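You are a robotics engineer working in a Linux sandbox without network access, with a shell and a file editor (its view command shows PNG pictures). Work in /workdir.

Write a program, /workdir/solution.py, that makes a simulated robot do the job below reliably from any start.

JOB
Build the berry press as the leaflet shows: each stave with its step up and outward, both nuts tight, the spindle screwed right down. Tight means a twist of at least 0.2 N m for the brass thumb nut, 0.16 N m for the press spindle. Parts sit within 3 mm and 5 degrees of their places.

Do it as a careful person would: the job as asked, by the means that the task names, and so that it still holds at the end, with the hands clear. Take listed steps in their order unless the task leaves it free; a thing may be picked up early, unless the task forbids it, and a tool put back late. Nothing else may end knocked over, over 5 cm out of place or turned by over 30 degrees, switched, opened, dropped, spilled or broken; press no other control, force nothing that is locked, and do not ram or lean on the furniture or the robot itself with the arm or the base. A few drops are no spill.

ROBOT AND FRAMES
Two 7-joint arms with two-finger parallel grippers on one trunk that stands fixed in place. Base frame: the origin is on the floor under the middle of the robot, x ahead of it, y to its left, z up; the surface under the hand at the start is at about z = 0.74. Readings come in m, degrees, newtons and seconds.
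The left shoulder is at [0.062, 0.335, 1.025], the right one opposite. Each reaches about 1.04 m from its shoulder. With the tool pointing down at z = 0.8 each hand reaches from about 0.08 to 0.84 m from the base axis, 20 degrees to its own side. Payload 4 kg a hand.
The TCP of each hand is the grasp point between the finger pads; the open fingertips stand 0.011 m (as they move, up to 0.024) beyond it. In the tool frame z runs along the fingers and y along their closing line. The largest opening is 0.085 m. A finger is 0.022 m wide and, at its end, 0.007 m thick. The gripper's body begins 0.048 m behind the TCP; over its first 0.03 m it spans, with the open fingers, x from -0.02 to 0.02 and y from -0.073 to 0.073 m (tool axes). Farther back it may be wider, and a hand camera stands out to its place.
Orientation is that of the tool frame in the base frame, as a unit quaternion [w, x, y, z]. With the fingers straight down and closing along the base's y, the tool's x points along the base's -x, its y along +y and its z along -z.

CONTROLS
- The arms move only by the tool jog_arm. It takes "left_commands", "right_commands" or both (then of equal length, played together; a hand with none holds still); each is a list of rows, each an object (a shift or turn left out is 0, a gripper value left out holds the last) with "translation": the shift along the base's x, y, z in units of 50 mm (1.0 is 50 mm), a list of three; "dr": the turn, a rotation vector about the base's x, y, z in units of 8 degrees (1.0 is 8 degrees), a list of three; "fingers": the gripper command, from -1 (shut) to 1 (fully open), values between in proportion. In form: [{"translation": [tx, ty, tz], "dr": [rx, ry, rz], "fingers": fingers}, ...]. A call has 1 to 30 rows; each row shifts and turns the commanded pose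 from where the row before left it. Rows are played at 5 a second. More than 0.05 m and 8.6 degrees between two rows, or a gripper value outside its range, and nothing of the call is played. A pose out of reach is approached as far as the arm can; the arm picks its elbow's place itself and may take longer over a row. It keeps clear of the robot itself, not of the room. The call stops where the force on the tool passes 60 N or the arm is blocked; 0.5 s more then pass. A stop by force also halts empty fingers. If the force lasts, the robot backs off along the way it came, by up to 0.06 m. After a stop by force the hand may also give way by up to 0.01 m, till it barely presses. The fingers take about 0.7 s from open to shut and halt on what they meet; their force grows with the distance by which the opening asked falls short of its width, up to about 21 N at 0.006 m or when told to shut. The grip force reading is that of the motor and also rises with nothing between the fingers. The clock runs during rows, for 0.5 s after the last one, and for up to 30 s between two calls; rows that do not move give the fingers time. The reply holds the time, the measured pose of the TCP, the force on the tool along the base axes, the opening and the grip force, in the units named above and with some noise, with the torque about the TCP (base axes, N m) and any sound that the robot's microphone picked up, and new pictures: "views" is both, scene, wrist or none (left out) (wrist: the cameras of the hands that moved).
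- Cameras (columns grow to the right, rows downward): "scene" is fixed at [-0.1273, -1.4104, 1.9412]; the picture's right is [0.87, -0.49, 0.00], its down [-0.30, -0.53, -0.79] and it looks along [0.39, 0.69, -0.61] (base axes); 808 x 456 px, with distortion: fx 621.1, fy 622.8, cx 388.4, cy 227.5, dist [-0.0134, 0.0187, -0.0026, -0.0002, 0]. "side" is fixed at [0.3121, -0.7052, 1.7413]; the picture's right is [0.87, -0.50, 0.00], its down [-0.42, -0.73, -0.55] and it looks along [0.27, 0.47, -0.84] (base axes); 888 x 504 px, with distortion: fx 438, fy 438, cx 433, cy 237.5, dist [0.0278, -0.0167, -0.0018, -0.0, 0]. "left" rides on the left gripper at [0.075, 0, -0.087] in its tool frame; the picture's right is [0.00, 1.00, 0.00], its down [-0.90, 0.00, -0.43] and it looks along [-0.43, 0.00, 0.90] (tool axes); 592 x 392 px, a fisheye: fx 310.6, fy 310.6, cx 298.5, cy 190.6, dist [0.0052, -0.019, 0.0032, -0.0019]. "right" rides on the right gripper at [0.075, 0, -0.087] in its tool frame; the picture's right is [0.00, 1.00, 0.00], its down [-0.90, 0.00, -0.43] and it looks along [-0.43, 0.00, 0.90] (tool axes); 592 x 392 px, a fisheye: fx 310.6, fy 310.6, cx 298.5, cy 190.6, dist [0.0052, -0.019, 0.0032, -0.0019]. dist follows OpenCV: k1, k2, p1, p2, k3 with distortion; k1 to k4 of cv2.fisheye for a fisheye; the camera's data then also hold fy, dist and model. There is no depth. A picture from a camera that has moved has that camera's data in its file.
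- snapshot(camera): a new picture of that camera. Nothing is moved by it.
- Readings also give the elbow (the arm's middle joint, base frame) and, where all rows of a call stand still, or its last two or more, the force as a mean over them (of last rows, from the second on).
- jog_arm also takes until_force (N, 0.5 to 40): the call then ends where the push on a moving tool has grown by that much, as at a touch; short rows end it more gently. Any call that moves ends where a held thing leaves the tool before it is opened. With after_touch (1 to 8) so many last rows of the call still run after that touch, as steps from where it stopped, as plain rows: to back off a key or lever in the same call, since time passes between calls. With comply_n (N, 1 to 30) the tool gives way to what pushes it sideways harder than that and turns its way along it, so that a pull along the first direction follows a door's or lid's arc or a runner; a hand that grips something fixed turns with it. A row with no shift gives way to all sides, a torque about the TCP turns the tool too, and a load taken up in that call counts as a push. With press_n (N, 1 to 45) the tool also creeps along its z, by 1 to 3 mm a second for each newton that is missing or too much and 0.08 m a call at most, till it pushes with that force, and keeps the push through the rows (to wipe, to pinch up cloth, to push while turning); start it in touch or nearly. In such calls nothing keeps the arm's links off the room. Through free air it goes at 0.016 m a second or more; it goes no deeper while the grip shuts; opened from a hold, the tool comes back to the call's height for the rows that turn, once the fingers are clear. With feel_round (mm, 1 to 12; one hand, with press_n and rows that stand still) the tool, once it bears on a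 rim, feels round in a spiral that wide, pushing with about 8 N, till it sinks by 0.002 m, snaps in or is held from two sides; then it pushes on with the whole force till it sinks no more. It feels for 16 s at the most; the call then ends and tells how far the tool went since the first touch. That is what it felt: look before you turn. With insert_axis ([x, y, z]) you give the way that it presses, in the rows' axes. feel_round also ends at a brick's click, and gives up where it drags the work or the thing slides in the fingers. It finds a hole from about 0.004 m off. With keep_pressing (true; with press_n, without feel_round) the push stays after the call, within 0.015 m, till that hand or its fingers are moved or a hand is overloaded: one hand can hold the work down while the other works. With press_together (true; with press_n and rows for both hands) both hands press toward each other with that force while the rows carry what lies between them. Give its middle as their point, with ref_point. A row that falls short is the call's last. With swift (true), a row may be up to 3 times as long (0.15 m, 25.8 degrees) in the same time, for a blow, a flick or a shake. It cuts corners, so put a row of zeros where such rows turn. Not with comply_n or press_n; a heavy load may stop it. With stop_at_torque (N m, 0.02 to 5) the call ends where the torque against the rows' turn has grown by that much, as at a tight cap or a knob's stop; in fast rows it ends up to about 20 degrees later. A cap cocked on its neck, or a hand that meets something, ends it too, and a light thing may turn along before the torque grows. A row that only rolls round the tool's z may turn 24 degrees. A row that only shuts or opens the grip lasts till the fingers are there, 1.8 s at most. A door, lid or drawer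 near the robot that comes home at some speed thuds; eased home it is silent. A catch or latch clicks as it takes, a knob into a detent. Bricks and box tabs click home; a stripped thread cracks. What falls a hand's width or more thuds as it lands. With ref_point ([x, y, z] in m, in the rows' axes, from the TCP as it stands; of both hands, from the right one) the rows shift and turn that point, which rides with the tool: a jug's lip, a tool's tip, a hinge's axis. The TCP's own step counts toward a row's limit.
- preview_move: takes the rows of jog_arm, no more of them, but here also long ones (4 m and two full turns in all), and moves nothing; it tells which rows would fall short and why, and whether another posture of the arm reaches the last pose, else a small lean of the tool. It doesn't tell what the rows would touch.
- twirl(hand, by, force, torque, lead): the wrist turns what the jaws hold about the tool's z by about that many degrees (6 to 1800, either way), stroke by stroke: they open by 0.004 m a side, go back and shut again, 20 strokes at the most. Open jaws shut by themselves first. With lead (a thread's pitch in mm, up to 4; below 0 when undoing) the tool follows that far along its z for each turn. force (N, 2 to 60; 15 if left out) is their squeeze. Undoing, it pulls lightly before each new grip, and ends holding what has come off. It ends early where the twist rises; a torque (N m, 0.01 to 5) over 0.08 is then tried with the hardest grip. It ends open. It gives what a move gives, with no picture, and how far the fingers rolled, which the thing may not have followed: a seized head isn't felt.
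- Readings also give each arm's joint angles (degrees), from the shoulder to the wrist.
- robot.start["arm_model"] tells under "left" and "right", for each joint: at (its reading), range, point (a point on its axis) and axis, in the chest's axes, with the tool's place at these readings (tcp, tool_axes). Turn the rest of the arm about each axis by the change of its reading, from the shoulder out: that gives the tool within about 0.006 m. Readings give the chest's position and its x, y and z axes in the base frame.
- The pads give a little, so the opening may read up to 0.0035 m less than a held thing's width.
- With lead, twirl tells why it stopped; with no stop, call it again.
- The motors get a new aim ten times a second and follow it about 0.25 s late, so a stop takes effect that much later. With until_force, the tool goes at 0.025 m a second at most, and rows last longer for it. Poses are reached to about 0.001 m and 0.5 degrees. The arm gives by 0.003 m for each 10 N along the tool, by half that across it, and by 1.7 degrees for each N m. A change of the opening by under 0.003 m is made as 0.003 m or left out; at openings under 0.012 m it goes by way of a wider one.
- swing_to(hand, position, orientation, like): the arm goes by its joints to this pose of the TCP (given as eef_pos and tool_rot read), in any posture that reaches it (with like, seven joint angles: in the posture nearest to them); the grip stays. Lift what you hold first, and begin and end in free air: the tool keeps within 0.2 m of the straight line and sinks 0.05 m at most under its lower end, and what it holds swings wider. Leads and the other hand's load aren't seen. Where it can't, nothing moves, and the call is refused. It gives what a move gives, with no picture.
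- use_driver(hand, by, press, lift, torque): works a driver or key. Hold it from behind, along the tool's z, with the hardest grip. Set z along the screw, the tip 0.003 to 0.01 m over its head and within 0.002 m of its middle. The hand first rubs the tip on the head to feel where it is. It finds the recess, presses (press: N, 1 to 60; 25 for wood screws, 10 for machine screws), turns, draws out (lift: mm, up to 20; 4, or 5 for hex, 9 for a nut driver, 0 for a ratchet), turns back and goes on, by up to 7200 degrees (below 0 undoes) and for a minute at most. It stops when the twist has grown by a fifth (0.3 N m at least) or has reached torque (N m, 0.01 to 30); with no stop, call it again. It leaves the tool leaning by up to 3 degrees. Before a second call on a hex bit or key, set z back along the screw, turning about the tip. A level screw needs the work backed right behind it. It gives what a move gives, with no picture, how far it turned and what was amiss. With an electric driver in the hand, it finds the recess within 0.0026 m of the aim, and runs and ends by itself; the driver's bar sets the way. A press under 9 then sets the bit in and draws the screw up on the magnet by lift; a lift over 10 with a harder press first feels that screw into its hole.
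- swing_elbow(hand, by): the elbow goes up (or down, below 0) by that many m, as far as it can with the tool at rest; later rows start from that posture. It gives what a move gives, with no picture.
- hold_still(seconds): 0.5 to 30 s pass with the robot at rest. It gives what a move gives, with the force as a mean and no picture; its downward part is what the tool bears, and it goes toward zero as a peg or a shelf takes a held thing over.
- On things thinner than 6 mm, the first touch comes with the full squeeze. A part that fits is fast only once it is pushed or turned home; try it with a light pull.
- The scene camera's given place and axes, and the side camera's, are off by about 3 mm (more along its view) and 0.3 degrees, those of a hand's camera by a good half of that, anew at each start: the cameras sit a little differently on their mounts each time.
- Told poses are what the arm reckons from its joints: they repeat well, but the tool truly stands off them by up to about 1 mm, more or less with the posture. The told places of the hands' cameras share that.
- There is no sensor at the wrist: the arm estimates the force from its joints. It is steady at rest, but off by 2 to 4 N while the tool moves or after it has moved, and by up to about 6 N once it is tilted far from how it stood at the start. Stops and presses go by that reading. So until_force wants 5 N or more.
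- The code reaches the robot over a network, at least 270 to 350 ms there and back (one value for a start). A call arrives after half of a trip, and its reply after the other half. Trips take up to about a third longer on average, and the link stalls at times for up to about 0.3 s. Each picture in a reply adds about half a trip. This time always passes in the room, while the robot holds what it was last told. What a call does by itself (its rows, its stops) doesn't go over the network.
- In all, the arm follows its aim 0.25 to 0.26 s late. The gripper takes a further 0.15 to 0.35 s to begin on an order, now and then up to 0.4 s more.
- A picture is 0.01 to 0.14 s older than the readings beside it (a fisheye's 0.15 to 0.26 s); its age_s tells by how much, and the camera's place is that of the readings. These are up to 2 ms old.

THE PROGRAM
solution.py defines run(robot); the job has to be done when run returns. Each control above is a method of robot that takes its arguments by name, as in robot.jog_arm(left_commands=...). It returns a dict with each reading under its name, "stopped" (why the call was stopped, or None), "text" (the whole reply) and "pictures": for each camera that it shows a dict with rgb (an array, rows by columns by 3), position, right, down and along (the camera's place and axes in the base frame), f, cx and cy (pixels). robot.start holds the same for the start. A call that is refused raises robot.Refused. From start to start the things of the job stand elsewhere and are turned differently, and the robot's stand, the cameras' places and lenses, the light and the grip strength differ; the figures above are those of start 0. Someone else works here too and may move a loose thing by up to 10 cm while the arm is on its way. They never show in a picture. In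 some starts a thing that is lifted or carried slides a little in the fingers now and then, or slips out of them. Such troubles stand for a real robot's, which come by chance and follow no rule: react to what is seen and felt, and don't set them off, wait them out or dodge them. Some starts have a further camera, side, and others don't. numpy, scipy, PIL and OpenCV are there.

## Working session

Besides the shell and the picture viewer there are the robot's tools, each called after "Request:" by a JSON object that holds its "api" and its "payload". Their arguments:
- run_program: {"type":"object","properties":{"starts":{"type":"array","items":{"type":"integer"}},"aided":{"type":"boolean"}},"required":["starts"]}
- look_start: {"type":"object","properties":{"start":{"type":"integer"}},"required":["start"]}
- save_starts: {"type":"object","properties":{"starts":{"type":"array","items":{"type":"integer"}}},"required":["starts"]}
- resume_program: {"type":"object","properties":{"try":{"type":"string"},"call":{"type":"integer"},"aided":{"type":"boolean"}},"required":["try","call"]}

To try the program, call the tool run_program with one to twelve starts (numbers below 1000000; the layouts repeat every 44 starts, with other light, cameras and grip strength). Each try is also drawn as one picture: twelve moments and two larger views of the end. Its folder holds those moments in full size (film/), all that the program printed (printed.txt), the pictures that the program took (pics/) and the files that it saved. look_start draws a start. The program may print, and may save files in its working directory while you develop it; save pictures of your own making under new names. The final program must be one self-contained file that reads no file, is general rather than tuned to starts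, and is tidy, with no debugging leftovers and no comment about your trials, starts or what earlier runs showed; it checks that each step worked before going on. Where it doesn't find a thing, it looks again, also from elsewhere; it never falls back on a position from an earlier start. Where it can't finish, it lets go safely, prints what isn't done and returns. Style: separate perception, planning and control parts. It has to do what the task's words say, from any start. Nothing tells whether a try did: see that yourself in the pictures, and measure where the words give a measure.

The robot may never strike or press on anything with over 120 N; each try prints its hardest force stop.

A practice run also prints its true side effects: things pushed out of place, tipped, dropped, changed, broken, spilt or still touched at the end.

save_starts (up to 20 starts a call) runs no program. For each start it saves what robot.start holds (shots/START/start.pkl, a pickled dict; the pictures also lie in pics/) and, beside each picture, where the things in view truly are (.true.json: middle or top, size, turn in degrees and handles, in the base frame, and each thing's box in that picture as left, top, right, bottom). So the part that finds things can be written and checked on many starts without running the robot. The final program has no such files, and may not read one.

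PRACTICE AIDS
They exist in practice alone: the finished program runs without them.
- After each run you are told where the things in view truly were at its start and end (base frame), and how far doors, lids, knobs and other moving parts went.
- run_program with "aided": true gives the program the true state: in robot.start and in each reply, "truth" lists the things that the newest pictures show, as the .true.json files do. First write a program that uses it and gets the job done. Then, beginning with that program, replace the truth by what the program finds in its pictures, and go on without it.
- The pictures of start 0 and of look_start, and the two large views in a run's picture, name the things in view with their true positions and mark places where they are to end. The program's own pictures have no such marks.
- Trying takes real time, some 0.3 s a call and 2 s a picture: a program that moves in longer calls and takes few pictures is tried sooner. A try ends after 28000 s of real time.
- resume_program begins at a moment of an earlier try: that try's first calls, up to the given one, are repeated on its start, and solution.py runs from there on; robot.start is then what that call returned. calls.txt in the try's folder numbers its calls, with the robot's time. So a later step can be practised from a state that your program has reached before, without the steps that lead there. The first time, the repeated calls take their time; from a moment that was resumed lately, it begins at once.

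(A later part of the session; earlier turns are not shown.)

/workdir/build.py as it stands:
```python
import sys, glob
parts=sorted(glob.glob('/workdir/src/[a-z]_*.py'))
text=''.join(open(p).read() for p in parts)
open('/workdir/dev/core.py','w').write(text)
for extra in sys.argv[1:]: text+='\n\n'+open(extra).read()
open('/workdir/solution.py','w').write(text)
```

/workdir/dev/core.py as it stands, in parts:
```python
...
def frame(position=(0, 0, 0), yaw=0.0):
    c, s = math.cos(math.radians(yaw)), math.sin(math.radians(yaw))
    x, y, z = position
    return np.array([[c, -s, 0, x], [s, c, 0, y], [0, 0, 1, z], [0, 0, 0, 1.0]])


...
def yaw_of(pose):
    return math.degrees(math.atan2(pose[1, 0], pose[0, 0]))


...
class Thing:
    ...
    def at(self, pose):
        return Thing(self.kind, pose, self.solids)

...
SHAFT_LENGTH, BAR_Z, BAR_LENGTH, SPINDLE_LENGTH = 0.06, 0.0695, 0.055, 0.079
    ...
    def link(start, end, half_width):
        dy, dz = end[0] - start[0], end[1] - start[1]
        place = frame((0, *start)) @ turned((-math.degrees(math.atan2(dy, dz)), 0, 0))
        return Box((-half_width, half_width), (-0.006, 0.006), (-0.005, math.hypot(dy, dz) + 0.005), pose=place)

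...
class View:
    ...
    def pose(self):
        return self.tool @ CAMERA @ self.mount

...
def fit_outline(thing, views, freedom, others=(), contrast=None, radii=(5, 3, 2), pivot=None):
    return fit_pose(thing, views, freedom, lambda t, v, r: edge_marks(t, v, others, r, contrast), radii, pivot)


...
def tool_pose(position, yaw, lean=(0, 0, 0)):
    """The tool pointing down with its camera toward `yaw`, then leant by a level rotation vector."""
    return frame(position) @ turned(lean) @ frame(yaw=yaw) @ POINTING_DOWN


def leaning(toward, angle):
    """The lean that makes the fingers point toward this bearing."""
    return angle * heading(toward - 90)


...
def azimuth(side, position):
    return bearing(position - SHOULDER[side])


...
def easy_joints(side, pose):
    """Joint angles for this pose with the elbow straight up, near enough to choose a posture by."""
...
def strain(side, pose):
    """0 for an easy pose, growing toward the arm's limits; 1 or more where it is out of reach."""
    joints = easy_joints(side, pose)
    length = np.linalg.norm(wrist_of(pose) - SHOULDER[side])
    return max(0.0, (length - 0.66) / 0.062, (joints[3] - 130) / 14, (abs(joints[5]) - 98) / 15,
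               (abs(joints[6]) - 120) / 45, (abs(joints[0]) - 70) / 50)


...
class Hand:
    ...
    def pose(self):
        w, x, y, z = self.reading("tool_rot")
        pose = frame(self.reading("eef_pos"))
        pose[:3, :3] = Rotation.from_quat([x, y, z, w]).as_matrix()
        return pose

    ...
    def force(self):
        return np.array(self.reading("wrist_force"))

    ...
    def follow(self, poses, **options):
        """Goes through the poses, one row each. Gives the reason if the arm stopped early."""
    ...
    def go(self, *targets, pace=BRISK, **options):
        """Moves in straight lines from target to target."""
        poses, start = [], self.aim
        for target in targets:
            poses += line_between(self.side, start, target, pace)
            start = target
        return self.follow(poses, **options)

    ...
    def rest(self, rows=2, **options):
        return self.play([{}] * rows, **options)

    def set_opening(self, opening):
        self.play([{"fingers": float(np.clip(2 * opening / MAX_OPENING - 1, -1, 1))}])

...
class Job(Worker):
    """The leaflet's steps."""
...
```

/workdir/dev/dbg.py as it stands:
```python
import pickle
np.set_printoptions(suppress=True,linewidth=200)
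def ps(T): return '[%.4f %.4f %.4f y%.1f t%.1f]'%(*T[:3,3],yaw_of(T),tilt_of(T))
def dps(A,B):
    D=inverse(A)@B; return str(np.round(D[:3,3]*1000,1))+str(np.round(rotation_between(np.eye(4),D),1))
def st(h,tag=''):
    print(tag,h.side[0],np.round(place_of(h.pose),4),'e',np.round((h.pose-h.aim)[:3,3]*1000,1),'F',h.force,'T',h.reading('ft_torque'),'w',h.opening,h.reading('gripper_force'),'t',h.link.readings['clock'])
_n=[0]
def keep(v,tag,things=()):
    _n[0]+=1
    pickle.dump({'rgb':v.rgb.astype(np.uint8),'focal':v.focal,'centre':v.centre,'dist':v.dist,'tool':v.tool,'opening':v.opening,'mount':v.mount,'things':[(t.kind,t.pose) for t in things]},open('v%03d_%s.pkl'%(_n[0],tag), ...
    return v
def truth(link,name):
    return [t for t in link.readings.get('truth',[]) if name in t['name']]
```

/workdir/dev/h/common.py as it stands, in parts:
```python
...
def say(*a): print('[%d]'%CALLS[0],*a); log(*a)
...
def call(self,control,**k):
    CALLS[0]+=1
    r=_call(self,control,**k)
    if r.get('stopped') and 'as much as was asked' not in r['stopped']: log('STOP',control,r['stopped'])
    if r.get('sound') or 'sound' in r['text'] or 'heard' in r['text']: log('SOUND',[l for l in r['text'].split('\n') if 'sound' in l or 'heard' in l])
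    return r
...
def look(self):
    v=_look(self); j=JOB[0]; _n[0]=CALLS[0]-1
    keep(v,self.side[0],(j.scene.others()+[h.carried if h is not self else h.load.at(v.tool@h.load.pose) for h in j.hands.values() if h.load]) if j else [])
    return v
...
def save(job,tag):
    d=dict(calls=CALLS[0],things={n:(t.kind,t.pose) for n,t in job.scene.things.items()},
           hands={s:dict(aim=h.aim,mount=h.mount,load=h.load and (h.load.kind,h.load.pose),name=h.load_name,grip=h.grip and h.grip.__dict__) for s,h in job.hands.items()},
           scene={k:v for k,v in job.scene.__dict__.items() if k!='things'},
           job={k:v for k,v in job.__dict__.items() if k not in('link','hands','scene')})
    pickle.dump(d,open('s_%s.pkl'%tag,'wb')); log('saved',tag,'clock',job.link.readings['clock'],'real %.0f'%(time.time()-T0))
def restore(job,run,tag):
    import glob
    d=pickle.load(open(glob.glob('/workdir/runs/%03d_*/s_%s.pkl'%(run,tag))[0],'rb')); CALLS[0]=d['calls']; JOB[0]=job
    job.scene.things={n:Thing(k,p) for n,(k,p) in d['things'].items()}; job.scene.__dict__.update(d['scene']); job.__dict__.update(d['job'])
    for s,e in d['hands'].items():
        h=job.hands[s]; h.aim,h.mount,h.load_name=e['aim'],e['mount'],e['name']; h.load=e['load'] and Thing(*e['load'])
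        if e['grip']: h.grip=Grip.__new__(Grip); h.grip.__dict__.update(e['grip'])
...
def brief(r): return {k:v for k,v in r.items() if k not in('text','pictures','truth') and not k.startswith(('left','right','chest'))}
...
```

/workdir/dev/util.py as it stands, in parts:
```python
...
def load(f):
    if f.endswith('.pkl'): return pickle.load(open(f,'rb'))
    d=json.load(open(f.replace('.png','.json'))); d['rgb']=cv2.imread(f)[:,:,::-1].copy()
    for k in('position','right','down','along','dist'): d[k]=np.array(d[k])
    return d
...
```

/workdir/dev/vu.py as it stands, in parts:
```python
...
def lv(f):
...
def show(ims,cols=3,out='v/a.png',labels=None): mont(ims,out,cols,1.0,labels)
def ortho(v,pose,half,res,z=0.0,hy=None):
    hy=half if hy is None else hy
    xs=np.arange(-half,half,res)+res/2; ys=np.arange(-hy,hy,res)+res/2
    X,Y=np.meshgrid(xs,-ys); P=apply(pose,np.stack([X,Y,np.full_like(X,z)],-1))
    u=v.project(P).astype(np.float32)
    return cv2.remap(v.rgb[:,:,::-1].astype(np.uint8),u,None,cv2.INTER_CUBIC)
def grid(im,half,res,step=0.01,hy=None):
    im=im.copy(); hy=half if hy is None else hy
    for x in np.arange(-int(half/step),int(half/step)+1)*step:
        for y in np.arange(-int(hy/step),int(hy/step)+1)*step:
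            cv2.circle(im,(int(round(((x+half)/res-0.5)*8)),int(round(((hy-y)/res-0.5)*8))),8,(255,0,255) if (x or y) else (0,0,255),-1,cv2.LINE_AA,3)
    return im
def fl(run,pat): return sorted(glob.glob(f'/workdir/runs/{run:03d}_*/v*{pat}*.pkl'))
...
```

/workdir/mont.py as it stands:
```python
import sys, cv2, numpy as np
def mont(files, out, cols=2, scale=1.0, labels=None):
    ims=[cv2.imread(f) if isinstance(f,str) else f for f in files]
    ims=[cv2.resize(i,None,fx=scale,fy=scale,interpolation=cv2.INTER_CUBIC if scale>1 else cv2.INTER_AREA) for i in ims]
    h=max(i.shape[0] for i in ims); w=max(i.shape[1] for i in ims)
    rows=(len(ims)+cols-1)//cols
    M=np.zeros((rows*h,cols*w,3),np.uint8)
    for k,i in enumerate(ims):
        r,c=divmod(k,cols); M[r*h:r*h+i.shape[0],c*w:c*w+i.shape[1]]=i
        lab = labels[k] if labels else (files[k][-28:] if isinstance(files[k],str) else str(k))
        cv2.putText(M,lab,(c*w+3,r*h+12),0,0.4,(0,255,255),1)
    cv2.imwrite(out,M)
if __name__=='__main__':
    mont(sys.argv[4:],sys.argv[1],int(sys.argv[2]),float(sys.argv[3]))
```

Request:
{"api": "resume_program", "payload": {"try": "034_start5", "call": 544}}

```text
start 5: the program ran to its end; ended at 1323 s after 50 calls; force stops 0; side effects: none; picture: runs/035_start5/film.png
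truly, at the start (base frame, m): press base middle [0.576, 0.033, 0.836], turned -92.0 degrees; juice pan middle [0.543, 0.297, 0.755], turned -95.0 degrees; basket stave middle [0.564, -0.144, 0.792], turned -96.0 degrees; basket stave middle [0.559, -0.186, 0.792], turned -96.0 degrees; basket stave middle [0.555, -0.228, 0.792], turned -96.0 degrees; basket stave middle [0.55, -0.269, 0.792], turned -96.0 degrees; basket stave middle [0.546, -0.311, 0.792], turned -96.0 degrees; basket stave middle [0.616, -0.15, 0.792], turned -96.0 degrees; basket stave middle [0.611, -0.192, 0.792], turned -96.0 degrees; basket stave middle [0.607, -0.233, 0.792], turned -96.0 degrees; basket stave middle [0.602, -0.275, 0.792], turned -96.0 degrees; basket stave middle [0.597, -0.317, 0.792], turned -96.0 degrees; green hoop middle [0.598, 0.473, 0.748], turned 63.0 degrees; press stamp middle [0.378, 0.372, 0.788], turned -66.0 degrees; press post middle [0.424, 0.212, 0.802], turned -5.0 degrees; press post middle [0.414, 0.455, 0.802], turned 87.0 degrees
truly, at the end (base frame, m): press base middle [0.51, 0.037, 0.836], turned -81.0 degrees; juice pan middle [0.494, 0.036, 0.783], turned -80.0 degrees; basket stave middle [0.531, 0.0, 0.819], turned 28.0 degrees; basket stave middle [0.549, 0.019, 0.819], turned 64.0 degrees; basket stave middle [0.553, 0.047, 0.819], turned 100.0 degrees; basket stave middle [0.541, 0.07, 0.819], turned 136.0 degrees; basket stave middle [0.516, 0.082, 0.819], turned 172.0 degrees; basket stave middle [0.489, 0.078, 0.819], turned -152.0 degrees; basket stave middle [0.471, 0.058, 0.819], turned -116.0 degrees; basket stave middle [0.467, 0.032, 0.819], turned -80.0 degrees; basket stave middle [0.48, 0.008, 0.819], turned -44.0 degrees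; basket stave middle [0.504, -0.005, 0.819], turned -8.0 degrees; green hoop middle [0.511, 0.04, 0.855], turned 14.0 degrees; press stamp middle [0.51, 0.04, 0.838], turned -85.0 degrees; press post middle [0.495, 0.137, 0.83], turned 0.0 degrees; press post middle [0.525, -0.062, 0.83], turned 5.0 degrees
[546] z -3.2 yaw 83.7 s 0.81
None r [0.5105 0.0363 0.9894] e [ 0.   0.  -0.2] F [ 1.  -1.2  1.5] T [-0.03, 0.33, -0.03] w 0.0561 42.8 t 1229.2
[552] z -6.3 yaw -51.7 s 0.81
None r [0.5104 0.0364 0.9865] e [-0.   0.2  0.3] F [ 2.6 -1.3  0.6] T [-0.02, 0.54, -0.13] w 0.0561 41.5 t 1242.8
[559] z -8.9 yaw -51.5 s 0.82
None r [0.5106 0.0358 0.9831] e [ 0.3 -1.1  0.1] F [ 2.4 -4.6  1.5] T [0.04, 0.38, -0.03] w 0.0561 43.0 t 1255.6
[565] z -11.0 yaw -51.7 s 0.76
None r [0.5105 0.0363 0.9815] e [-0.  -1.1  0.8] F [ 0.6 -4.6 -0.6] T [0.12, 0.39, -0.04] w 0.0561 42.0 t 1268.0
[571] z -13.7 yaw -52.3 s 0.79
None r [0.5107 0.0361 0.9782] e [ 0.9 -1.1  0.4] F [ 1.4 -3.3  1.9] T [0.04, 0.22, 0.0] w 0.0561 42.3 t 1281.3
[577] z -16.4 yaw -52.8 s 0.84
None r [0.5106 0.0361 0.9755] e [ 0.8 -1.1  0.4] F [-1.1 -2.4  1.6] T [-0.15, -0.07, 0.0] w 0.0561 42.7 t 1292.5
[582] z -18.8 yaw -52.9 s 0.76
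None r [0.5102 0.0366 0.9731] e [0.1 0.1 0.5] F [ 0.  -1.1  0.7] T [0.02, 0.12, -0.07] w 0.0561 41.6 t 1305.0
[588] z -21.1 yaw -52.4 s 0.78
None r [0.5103 0.0366 0.9715] e [0.2 0.1 0.9] F [ 1.  -1.8  0.5] T [0.21, 0.22, -0.03] w 0.0561 42.6 t 1316.3
[593] z -23.7 yaw -52.2 s 0.72
```

```bash
cd /workdir; cat > dev/h/p23.py <<'EOF'
def run(robot):
    job=Job(robot); restore(job,35,'screw')
    L,R=job.hands['left'],job.hands['right']; S=job.scene
    C=np.array([0.5102,0.0367,0.9125]); sp=S['spindle']
    az=azimuth('right',C); z=job.z; lead=0.005
    def screw(a,pace,**k):
        n=int(np.ceil(abs(a)/pace)); a0=R.aim
        return R.follow([a0@frame((0,0,lead*a*t/360),a*t) for t in np.arange(1,n+1)/n],**k)
    def tz(): r=R.rest(4); return r['right_ft_torque'][2],round(yaw_of(R.pose),1),round(R.force[2],1)
    done=False
    for k in range(3):
        R.set_opening(0); out=[tz()]
        for j in range(9):
            s=screw(20,2,stop_at_torque=0.22); out.append(tz())
            if s: done=True; break
        say(out)
        if done: break
        R.set_opening(0.07); a0=R.aim; R.follow([a0@frame((0,0,0),-180*t) for t in np.arange(1,9)/8])
    save(job,'seated'); out=[]
    for j in range(12):
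        screw(1,0.5); out.append(tz())
        if out[-1][0]>0.55: break
    say(out)
    R.set_opening(0.07); say(tz()); v=R.look()
    f=fit_outline(sp.at(frame((C[0],C[1],0.887),yaw_of(R.pose))),[v],(0.0003,0.0003,0.003,0,0,4),[],None,(6,4,3,2)); say('z %.1f yaw %.1f s %.2f'%(1000*(f.pose[2,3]-0.914),yaw_of(f.pose),f.support))
EOF
python3 build.py dev/dbg.py dev/h/common.py dev/h/p23.py; grep saved runs/035_start5/log.txt
```

```text
[594] saved screw clock 1322.3 real 81
```

Request:
{"api": "resume_program", "payload": {"try": "035_start5", "call": 594}}

```text
start 5: the program ran to its end; ended at 1421 s after 49 calls; force stops 0; side effects: none; picture: runs/036_start5/film.png
truly, at the start (base frame, m): press base middle [0.576, 0.033, 0.836], turned -92.0 degrees; juice pan middle [0.543, 0.297, 0.755], turned -95.0 degrees; basket stave middle [0.564, -0.144, 0.792], turned -96.0 degrees; basket stave middle [0.559, -0.186, 0.792], turned -96.0 degrees; basket stave middle [0.555, -0.228, 0.792], turned -96.0 degrees; basket stave middle [0.55, -0.269, 0.792], turned -96.0 degrees; basket stave middle [0.546, -0.311, 0.792], turned -96.0 degrees; basket stave middle [0.616, -0.15, 0.792], turned -96.0 degrees; basket stave middle [0.611, -0.192, 0.792], turned -96.0 degrees; basket stave middle [0.607, -0.233, 0.792], turned -96.0 degrees; basket stave middle [0.602, -0.275, 0.792], turned -96.0 degrees; basket stave middle [0.597, -0.317, 0.792], turned -96.0 degrees; green hoop middle [0.598, 0.473, 0.748], turned 63.0 degrees; press stamp middle [0.378, 0.372, 0.788], turned -66.0 degrees; press post middle [0.424, 0.212, 0.802], turned -5.0 degrees; press post middle [0.414, 0.455, 0.802], turned 87.0 degrees
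truly, at the end (base frame, m): press base middle [0.51, 0.037, 0.836], turned -81.0 degrees; juice pan middle [0.494, 0.036, 0.783], turned -80.0 degrees; basket stave middle [0.531, 0.0, 0.819], turned 28.0 degrees; basket stave middle [0.549, 0.019, 0.819], turned 64.0 degrees; basket stave middle [0.553, 0.046, 0.819], turned 100.0 degrees; basket stave middle [0.541, 0.07, 0.819], turned 136.0 degrees; basket stave middle [0.516, 0.082, 0.819], turned 172.0 degrees; basket stave middle [0.489, 0.078, 0.819], turned -152.0 degrees; basket stave middle [0.471, 0.058, 0.819], turned -116.0 degrees; basket stave middle [0.467, 0.032, 0.819], turned -80.0 degrees; basket stave middle [0.479, 0.008, 0.819], turned -44.0 degrees; basket stave middle [0.504, -0.005, 0.819], turned -8.0 degrees; green hoop middle [0.511, 0.04, 0.855], turned 14.0 degrees; press stamp middle [0.51, 0.04, 0.838], turned -85.0 degrees; press post middle [0.496, 0.137, 0.83], turned 0.0 degrees; press post middle [0.525, -0.062, 0.83], turned 5.0 degrees
[614] [(-0.1, 129.3, np.float64(1.4)), (-0.03, 109.2, np.float64(5.1)), (-0.04, 89.2, np.float64(3.5)), (-0.01, 69.3, np.float64(4.3)), (-0.02, 49.4, np.float64(5.9)), (-0.06, 29.4, np.float64(7.4)), (-0.09, 9.1, np.float64(4.5)), (-0.04, -10.7, np.float64(6.4)), (-0.09, -30.6, np.float64(8.4)), (-0.07, -50.8, np.float64(8.1))]
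[628] [(-0.07, 129.2, np.float64(0.9)), (-0.16, 109.5, np.float64(3.1)), (-0.1, 89.4, np.float64(3.6)), (0.03, 69.4, np.float64(4.2)), (0.13, 49.7, np.float64(5.9)), (-0.37, 46.0, np.float64(0.7))]
[640] [(0.06, 45.9, np.float64(0.7)), (0.09, 45.0, np.float64(0.4)), (0.43, 44.5, np.float64(0.2)), (0.47, 43.4, np.float64(0.1)), (0.49, 42.5, np.float64(0.7)), (0.66, 41.8, np.float64(0.5))]
[642] (-0.12, 40.2, np.float64(-0.2))
[643] z -26.9 yaw 45.3 s 0.73
```

```bash
cd /workdir; cat runs/036_start5/log.txt | cut -c1-150 | grep -v float; cat > dev/h/p24.py <<'EOF'
def run(robot):
    job=Job(robot); restore(job,36,'seated')
    L,R=job.hands['left'],job.hands['right']; S=job.scene
    C=np.array([0.5102,0.0367,0.9125]); sp=S['spindle']; lead=0.005
    def screw(a,pace,**k):
        n=int(np.ceil(abs(a)/pace)); a0=R.aim
        return R.follow([a0@frame((0,0,lead*a*t/360),a*t) for t in np.arange(1,n+1)/n],**k)
    def tz(): r=R.rest(4); return r['right_ft_torque'][2],round(yaw_of(R.aim),1),round(yaw_of(R.pose),1),R.opening
    def meas():
        v=R.look()
        f=fit_outline(sp.at(frame((C[0],C[1],0.887),yaw_of(R.pose))),[v],(0.0003,0.0003,0.003,0,0,4),[],None,(6,4,3,2)); say('z %.1f yaw %.1f hand %.1f s %.2f'%(1000*(f.pose[2,3]-0.914),yaw_of(f.pose),yaw_of(R.pose),f.support)); return yaw_of(f.pose)
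    R.set_opening(0.07); y=meas()
    for tq in (0.2,0.3,0.5):
        r=job.link.call('twirl',hand='right',by=20,lead=4,torque=tq); say(tq,brief(r),R.opening); R.aim=R.pose; y=meas()
    R.set_opening(0.07); R.go(R.aim@frame(yaw=yaw_of(R.aim)-y)); R.set_opening(0); out=[tz()]
    for j in range(10):
        screw(2,1); out.append(tz())
    say(out); R.set_opening(0.07); meas()
EOF
python3 build.py dev/dbg.py dev/h/common.py dev/h/p24.py
```

```text
[627] STOP jog_arm stopped in row 4 (right hand): the torque grew by the amount asked; the commanded pose is now the measured one
[628] saved seated clock 1399.2 real 108
[643] fit spindle [ 0.1 -0.3  0.1][0. 0. 5.] 0.73 225
[643] z -26.9 yaw 45.3 s 0.73
```

Request:
{"api": "resume_program", "payload": {"try": "036_start5", "call": 628}}

```text
start 5: the program ran to its end; ended at 1484 s after 34 calls; force stops 0; side effects: none; picture: runs/037_start5/film.png
truly, at the start (base frame, m): press base middle [0.576, 0.033, 0.836], turned -92.0 degrees; juice pan middle [0.543, 0.297, 0.755], turned -95.0 degrees; basket stave middle [0.564, -0.144, 0.792], turned -96.0 degrees; basket stave middle [0.559, -0.186, 0.792], turned -96.0 degrees; basket stave middle [0.555, -0.228, 0.792], turned -96.0 degrees; basket stave middle [0.55, -0.269, 0.792], turned -96.0 degrees; basket stave middle [0.546, -0.311, 0.792], turned -96.0 degrees; basket stave middle [0.616, -0.15, 0.792], turned -96.0 degrees; basket stave middle [0.611, -0.192, 0.792], turned -96.0 degrees; basket stave middle [0.607, -0.233, 0.792], turned -96.0 degrees; basket stave middle [0.602, -0.275, 0.792], turned -96.0 degrees; basket stave middle [0.597, -0.317, 0.792], turned -96.0 degrees; green hoop middle [0.598, 0.473, 0.748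], turned 63.0 degrees; press stamp middle [0.378, 0.372, 0.788], turned -66.0 degrees; press post middle [0.424, 0.212, 0.802], turned -5.0 degrees; press post middle [0.414, 0.455, 0.802], turned 87.0 degrees
truly, at the end (base frame, m): press base middle [0.51, 0.037, 0.836], turned -81.0 degrees; juice pan middle [0.494, 0.036, 0.783], turned -80.0 degrees; basket stave middle [0.531, 0.0, 0.819], turned 28.0 degrees; basket stave middle [0.549, 0.019, 0.819], turned 64.0 degrees; basket stave middle [0.553, 0.047, 0.819], turned 100.0 degrees; basket stave middle [0.541, 0.07, 0.819], turned 136.0 degrees; basket stave middle [0.516, 0.082, 0.819], turned 172.0 degrees; basket stave middle [0.489, 0.078, 0.819], turned -152.0 degrees; basket stave middle [0.471, 0.058, 0.819], turned -116.0 degrees; basket stave middle [0.467, 0.032, 0.819], turned -80.0 degrees; basket stave middle [0.479, 0.007, 0.819], turned -44.0 degrees; basket stave middle [0.504, -0.005, 0.819], turned -8.0 degrees; green hoop middle [0.511, 0.04, 0.855], turned 14.0 degrees; press stamp middle [0.51, 0.04, 0.838], turned -85.0 degrees; press post middle [0.495, 0.137, 0.83], turned 0.0 degrees; press post middle [0.525, -0.062, 0.83], turned 5.0 degrees
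[630] z -26.3 yaw 46.8 hand 46.3 s 0.74
[631] 0.2 {'stopped': 'the twist at the wrist rose to the torque asked for', 'clock': 1414.0, 'fingers rolled': 1.0, 'strokes': 2} 0.0691
[632] z -26.3 yaw 49.8 hand 45.5 s 0.71
[633] 0.3 {'stopped': 'the twist at the wrist rose to the torque asked for', 'clock': 1427.7, 'fingers rolled': 1.0, 'strokes': 2} 0.0704
[634] z -26.3 yaw 46.8 hand 37.7 s 0.73
[635] 0.5 {'stopped': None, 'clock': 1443.5, 'fingers rolled': 20.0, 'strokes': 2} 0.0704
[636] z -26.4 yaw 19.5 hand 16.4 s 0.43
[660] [(-0.23, 19.5, 19.1, 0.0536), (-0.25, 17.5, 16.8, 0.0527), (-0.27, 15.5, 14.8, 0.0524), (-0.14, 13.1, 13.1, 0.0192), (-0.14, 11.1, 11.4, 0.0192), (-0.2, 9.1, 9.2, 0.0192), (-0.19, 7.1, 7.1, 0.0192), (-0.16, 5.1, 5.3, 0.0192), (-0.18, 3.1, 3.1, 0.0192), (-0.18, 1.1, 1.3, 0.0192), (-0.15, -0.9, -0.8, 0.0192)]
[662] z -25.7 yaw -0.9 hand -0.8 s 0.39
```

```bash
cd /workdir/dev; grep -E "SOUND|STOP" ../runs/037_start5/log.txt; cat > t.py <<'EOF'
from vu import *
vs=[lv(f) for f in fl(37,'')]
c=np.array([0.5102,0.0367,0.887+BAR_Z])
ims=[grid(ortho(v,frame(c,-90),0.05,0.0003),0.05,0.0003) for v in vs]
show(ims,5)
EOF
python3 t.py
```

```text
[631] STOP twirl the twist at the wrist rose to the torque asked for
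[633] STOP twirl the twist at the wrist rose to the torque asked for
[645] STOP jog_arm stopped in row 2 (right hand): the held thing left the tool; the commanded pose is now the measured one
```

View /workdir/v/a.png

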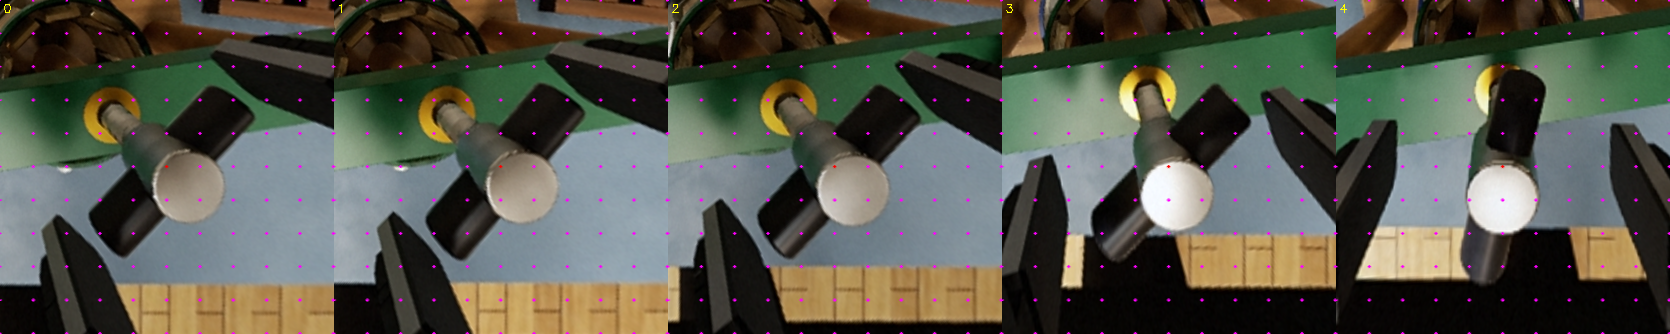

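```bash
cd /workdir
df -h /workdir | tail -1; cd dev; cat > t.py <<'EOF'
from vu import *
P=[]
for s in range(32):
    r=pickle.load(open(f'/workdir/shots/{s}/start.pkl','rb'))
    P.append(r['left_eef_pos']+r['right_eef_pos']+[r['left_joint angles'][6],r['right_joint angles'][6]])
P=np.array(P); print(P.min(0),P.max(0))
for side,sg in (('left',1),('right',-1)):
    for x,y,lean in ((0.40,0.58,25),(0.68,0.48,20),(0.68,0.12,20),(0.38,0.18,30)):
        p=tool_pose((x,sg*y,1.07),0,leaning(0,lean)); print(side,round(strain(side,p),2),np.round(easy_joints(side,p)))
EOF
python3 t.py
```

```text
/dev/vda        252G  2.0G   80G   3% /
[   0.3737    0.0064    0.9888    0.2617   -0.715     0.9902  128.4    -152.6   ] [  0.5794   0.261    1.0958   0.5037  -0.1529   1.0918 155.5    144.9   ]
left 0.0 [-50.   4.   0. 104. -22.  58.  60.]
left 0.0 [-16.  32.   0.  62.  -6.  67.  18.]
left 0.0 [ 22.  35.   0.  57.   8.  70. -24.]
left 0.0 [ 42. -10.   0. 119.  26.  51. -55.]
right 0.0 [-50.   4.   0. 104. -22.  58.  60.]
right 0.0 [-16.  32.   0.  62.  -6.  67.  18.]
right 0.0 [ 22.  35.   0.  57.   8.  70. -24.]
right 0.0 [ 42. -10.   0. 119.  26.  51. -55.]
```

```bash
cd /workdir && ls -la . src dev dev/h && wc -l src/*.py
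```

```text
.:
total 108
drwxr-xr-x  9 agent agent  4096 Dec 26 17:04 .
drwxr-xr-x 22 root  root   4096 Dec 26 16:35 ..
-rw-r--r--  1 agent agent   261 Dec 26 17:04 build.py
drwxr-xr-x  3 agent agent  4096 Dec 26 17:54 dev
-rw-r--r--  1 agent agent   793 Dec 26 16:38 mont.py
drwxr-xr-x  2 agent agent  4096 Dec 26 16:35 pics
drwxr-xr-x 37 agent agent  4096 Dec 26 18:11 runs
drwxr-xr-x 34 agent agent  4096 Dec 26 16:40 shots
-rw-r--r--  1 agent agent 56941 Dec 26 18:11 solution.py
drwxr-xr-x  2 agent agent  4096 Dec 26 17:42 src
drwxr-xr-x  3 agent agent  4096 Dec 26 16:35 start0
drwxr-xr-x  2 agent agent  4096 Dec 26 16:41 v

dev:
total 128
drwxr-xr-x 3 agent agent  4096 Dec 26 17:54 .
drwxr-xr-x 9 agent agent  4096 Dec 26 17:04 ..
-rw-r--r-- 1 agent agent  2235 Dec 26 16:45 cal0.py
-rw-r--r-- 1 agent agent 51248 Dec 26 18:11 core.py
-rw-r--r-- 1 agent agent   869 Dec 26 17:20 dbg.py
-rw-r--r-- 1 agent agent  2604 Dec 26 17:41 dims.py
-rw-r--r-- 1 agent agent  1432 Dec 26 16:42 e1.py
-rw-r--r-- 1 agent agent  2117 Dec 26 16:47 e2.py
-rw-r--r-- 1 agent agent  1981 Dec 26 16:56 e3.py
-rw-r--r-- 1 agent agent  1067 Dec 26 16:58 e4.py
drwxr-xr-x 2 agent agent  4096 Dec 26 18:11 h
-rw-r--r-- 1 agent agent   176 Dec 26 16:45 h5.npy
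-rw-r--r-- 1 agent agent  2134 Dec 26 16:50 kin0.py
-rw-r--r-- 1 agent agent   485 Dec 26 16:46 m1.py
-rw-r--r-- 1 agent agent  1010 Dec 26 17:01 m2.py
-rw-r--r-- 1 agent agent   464 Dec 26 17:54 off.py
-rw-r--r-- 1 agent agent   495 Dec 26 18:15 t.py
-rw-r--r-- 1 agent agent  3346 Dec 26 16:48 util.py
-rw-r--r-- 1 agent agent  3054 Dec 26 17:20 vu.py
-rw-r--r-- 1 agent agent  3812 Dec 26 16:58 xlib.py

dev/h:
total 108
drwxr-xr-x 2 agent agent 4096 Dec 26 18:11 .
drwxr-xr-x 3 agent agent 4096 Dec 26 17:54 ..
-rw-r--r-- 1 agent agent 3684 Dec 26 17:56 common.py
-rw-r--r-- 1 agent agent 1930 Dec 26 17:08 p1.py
-rw-r--r-- 1 agent agent 1413 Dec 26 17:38 p10.py
-rw-r--r-- 1 agent agent 1541 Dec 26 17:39 p11.py
-rw-r--r-- 1 agent agent 1465 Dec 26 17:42 p12.py
-rw-r--r-- 1 agent agent  782 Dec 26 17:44 p13.py
-rw-r--r-- 1 agent agent  515 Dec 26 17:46 p14.py
-rw-r--r-- 1 agent agent  686 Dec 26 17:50 p15.py
-rw-r--r-- 1 agent agent  886 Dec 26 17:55 p16.py
-rw-r--r-- 1 agent agent  774 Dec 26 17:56 p17.py
-rw-r--r-- 1 agent agent  910 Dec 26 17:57 p18.py
-rw-r--r-- 1 agent agent  298 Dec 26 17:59 p19.py
-rw-r--r-- 1 agent agent 1748 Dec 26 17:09 p2.py
-rw-r--r-- 1 agent agent 1418 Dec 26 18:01 p20.py
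-rw-r--r-- 1 agent agent 1303 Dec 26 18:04 p21.py
-rw-r--r-- 1 agent agent 1269 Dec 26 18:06 p22.py
-rw-r--r-- 1 agent agent 1218 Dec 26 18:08 p23.py
-rw-r--r-- 1 agent agent 1134 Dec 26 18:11 p24.py
-rw-r--r-- 1 agent agent 1225 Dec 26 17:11 p3.py
-rw-r--r-- 1 agent agent 2302 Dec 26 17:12 p4.py
-rw-r--r-- 1 agent agent 2467 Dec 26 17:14 p5.py
-rw-r--r-- 1 agent agent 3036 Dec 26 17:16 p6.py
-rw-r--r-- 1 agent agent  888 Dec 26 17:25 p7.py
-rw-r--r-- 1 agent agent 1187 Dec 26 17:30 p8.py
-rw-r--r-- 1 agent agent  865 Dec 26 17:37 p9.py

src:
total 80
drwxr-xr-x 2 agent agent  4096 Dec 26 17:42 .
drwxr-xr-x 9 agent agent  4096 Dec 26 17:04 ..
-rw-r--r-- 1 agent agent  9235 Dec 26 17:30 a_geometry.py
-rw-r--r-- 1 agent agent  4500 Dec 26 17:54 b_shapes.py
-rw-r--r-- 1 agent agent 12624 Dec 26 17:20 c_vision.py
-rw-r--r-- 1 agent agent   455 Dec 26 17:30 d_scene.py
-rw-r--r-- 1 agent agent 11297 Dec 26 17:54 e_planning.py
-rw-r--r-- 1 agent agent  5967 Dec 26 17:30 f_control.py
-rw-r--r-- 1 agent agent  5332 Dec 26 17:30 g_skills.py
-rw-r--r-- 1 agent agent  1838 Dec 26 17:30 h_job.py
  250 src/a_geometry.py
   83 src/b_shapes.py
  266 src/c_vision.py
   16 src/d_scene.py
  237 src/e_planning.py
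  154 src/f_control.py
  113 src/g_skills.py
   41 src/h_job.py
 1160 total
```

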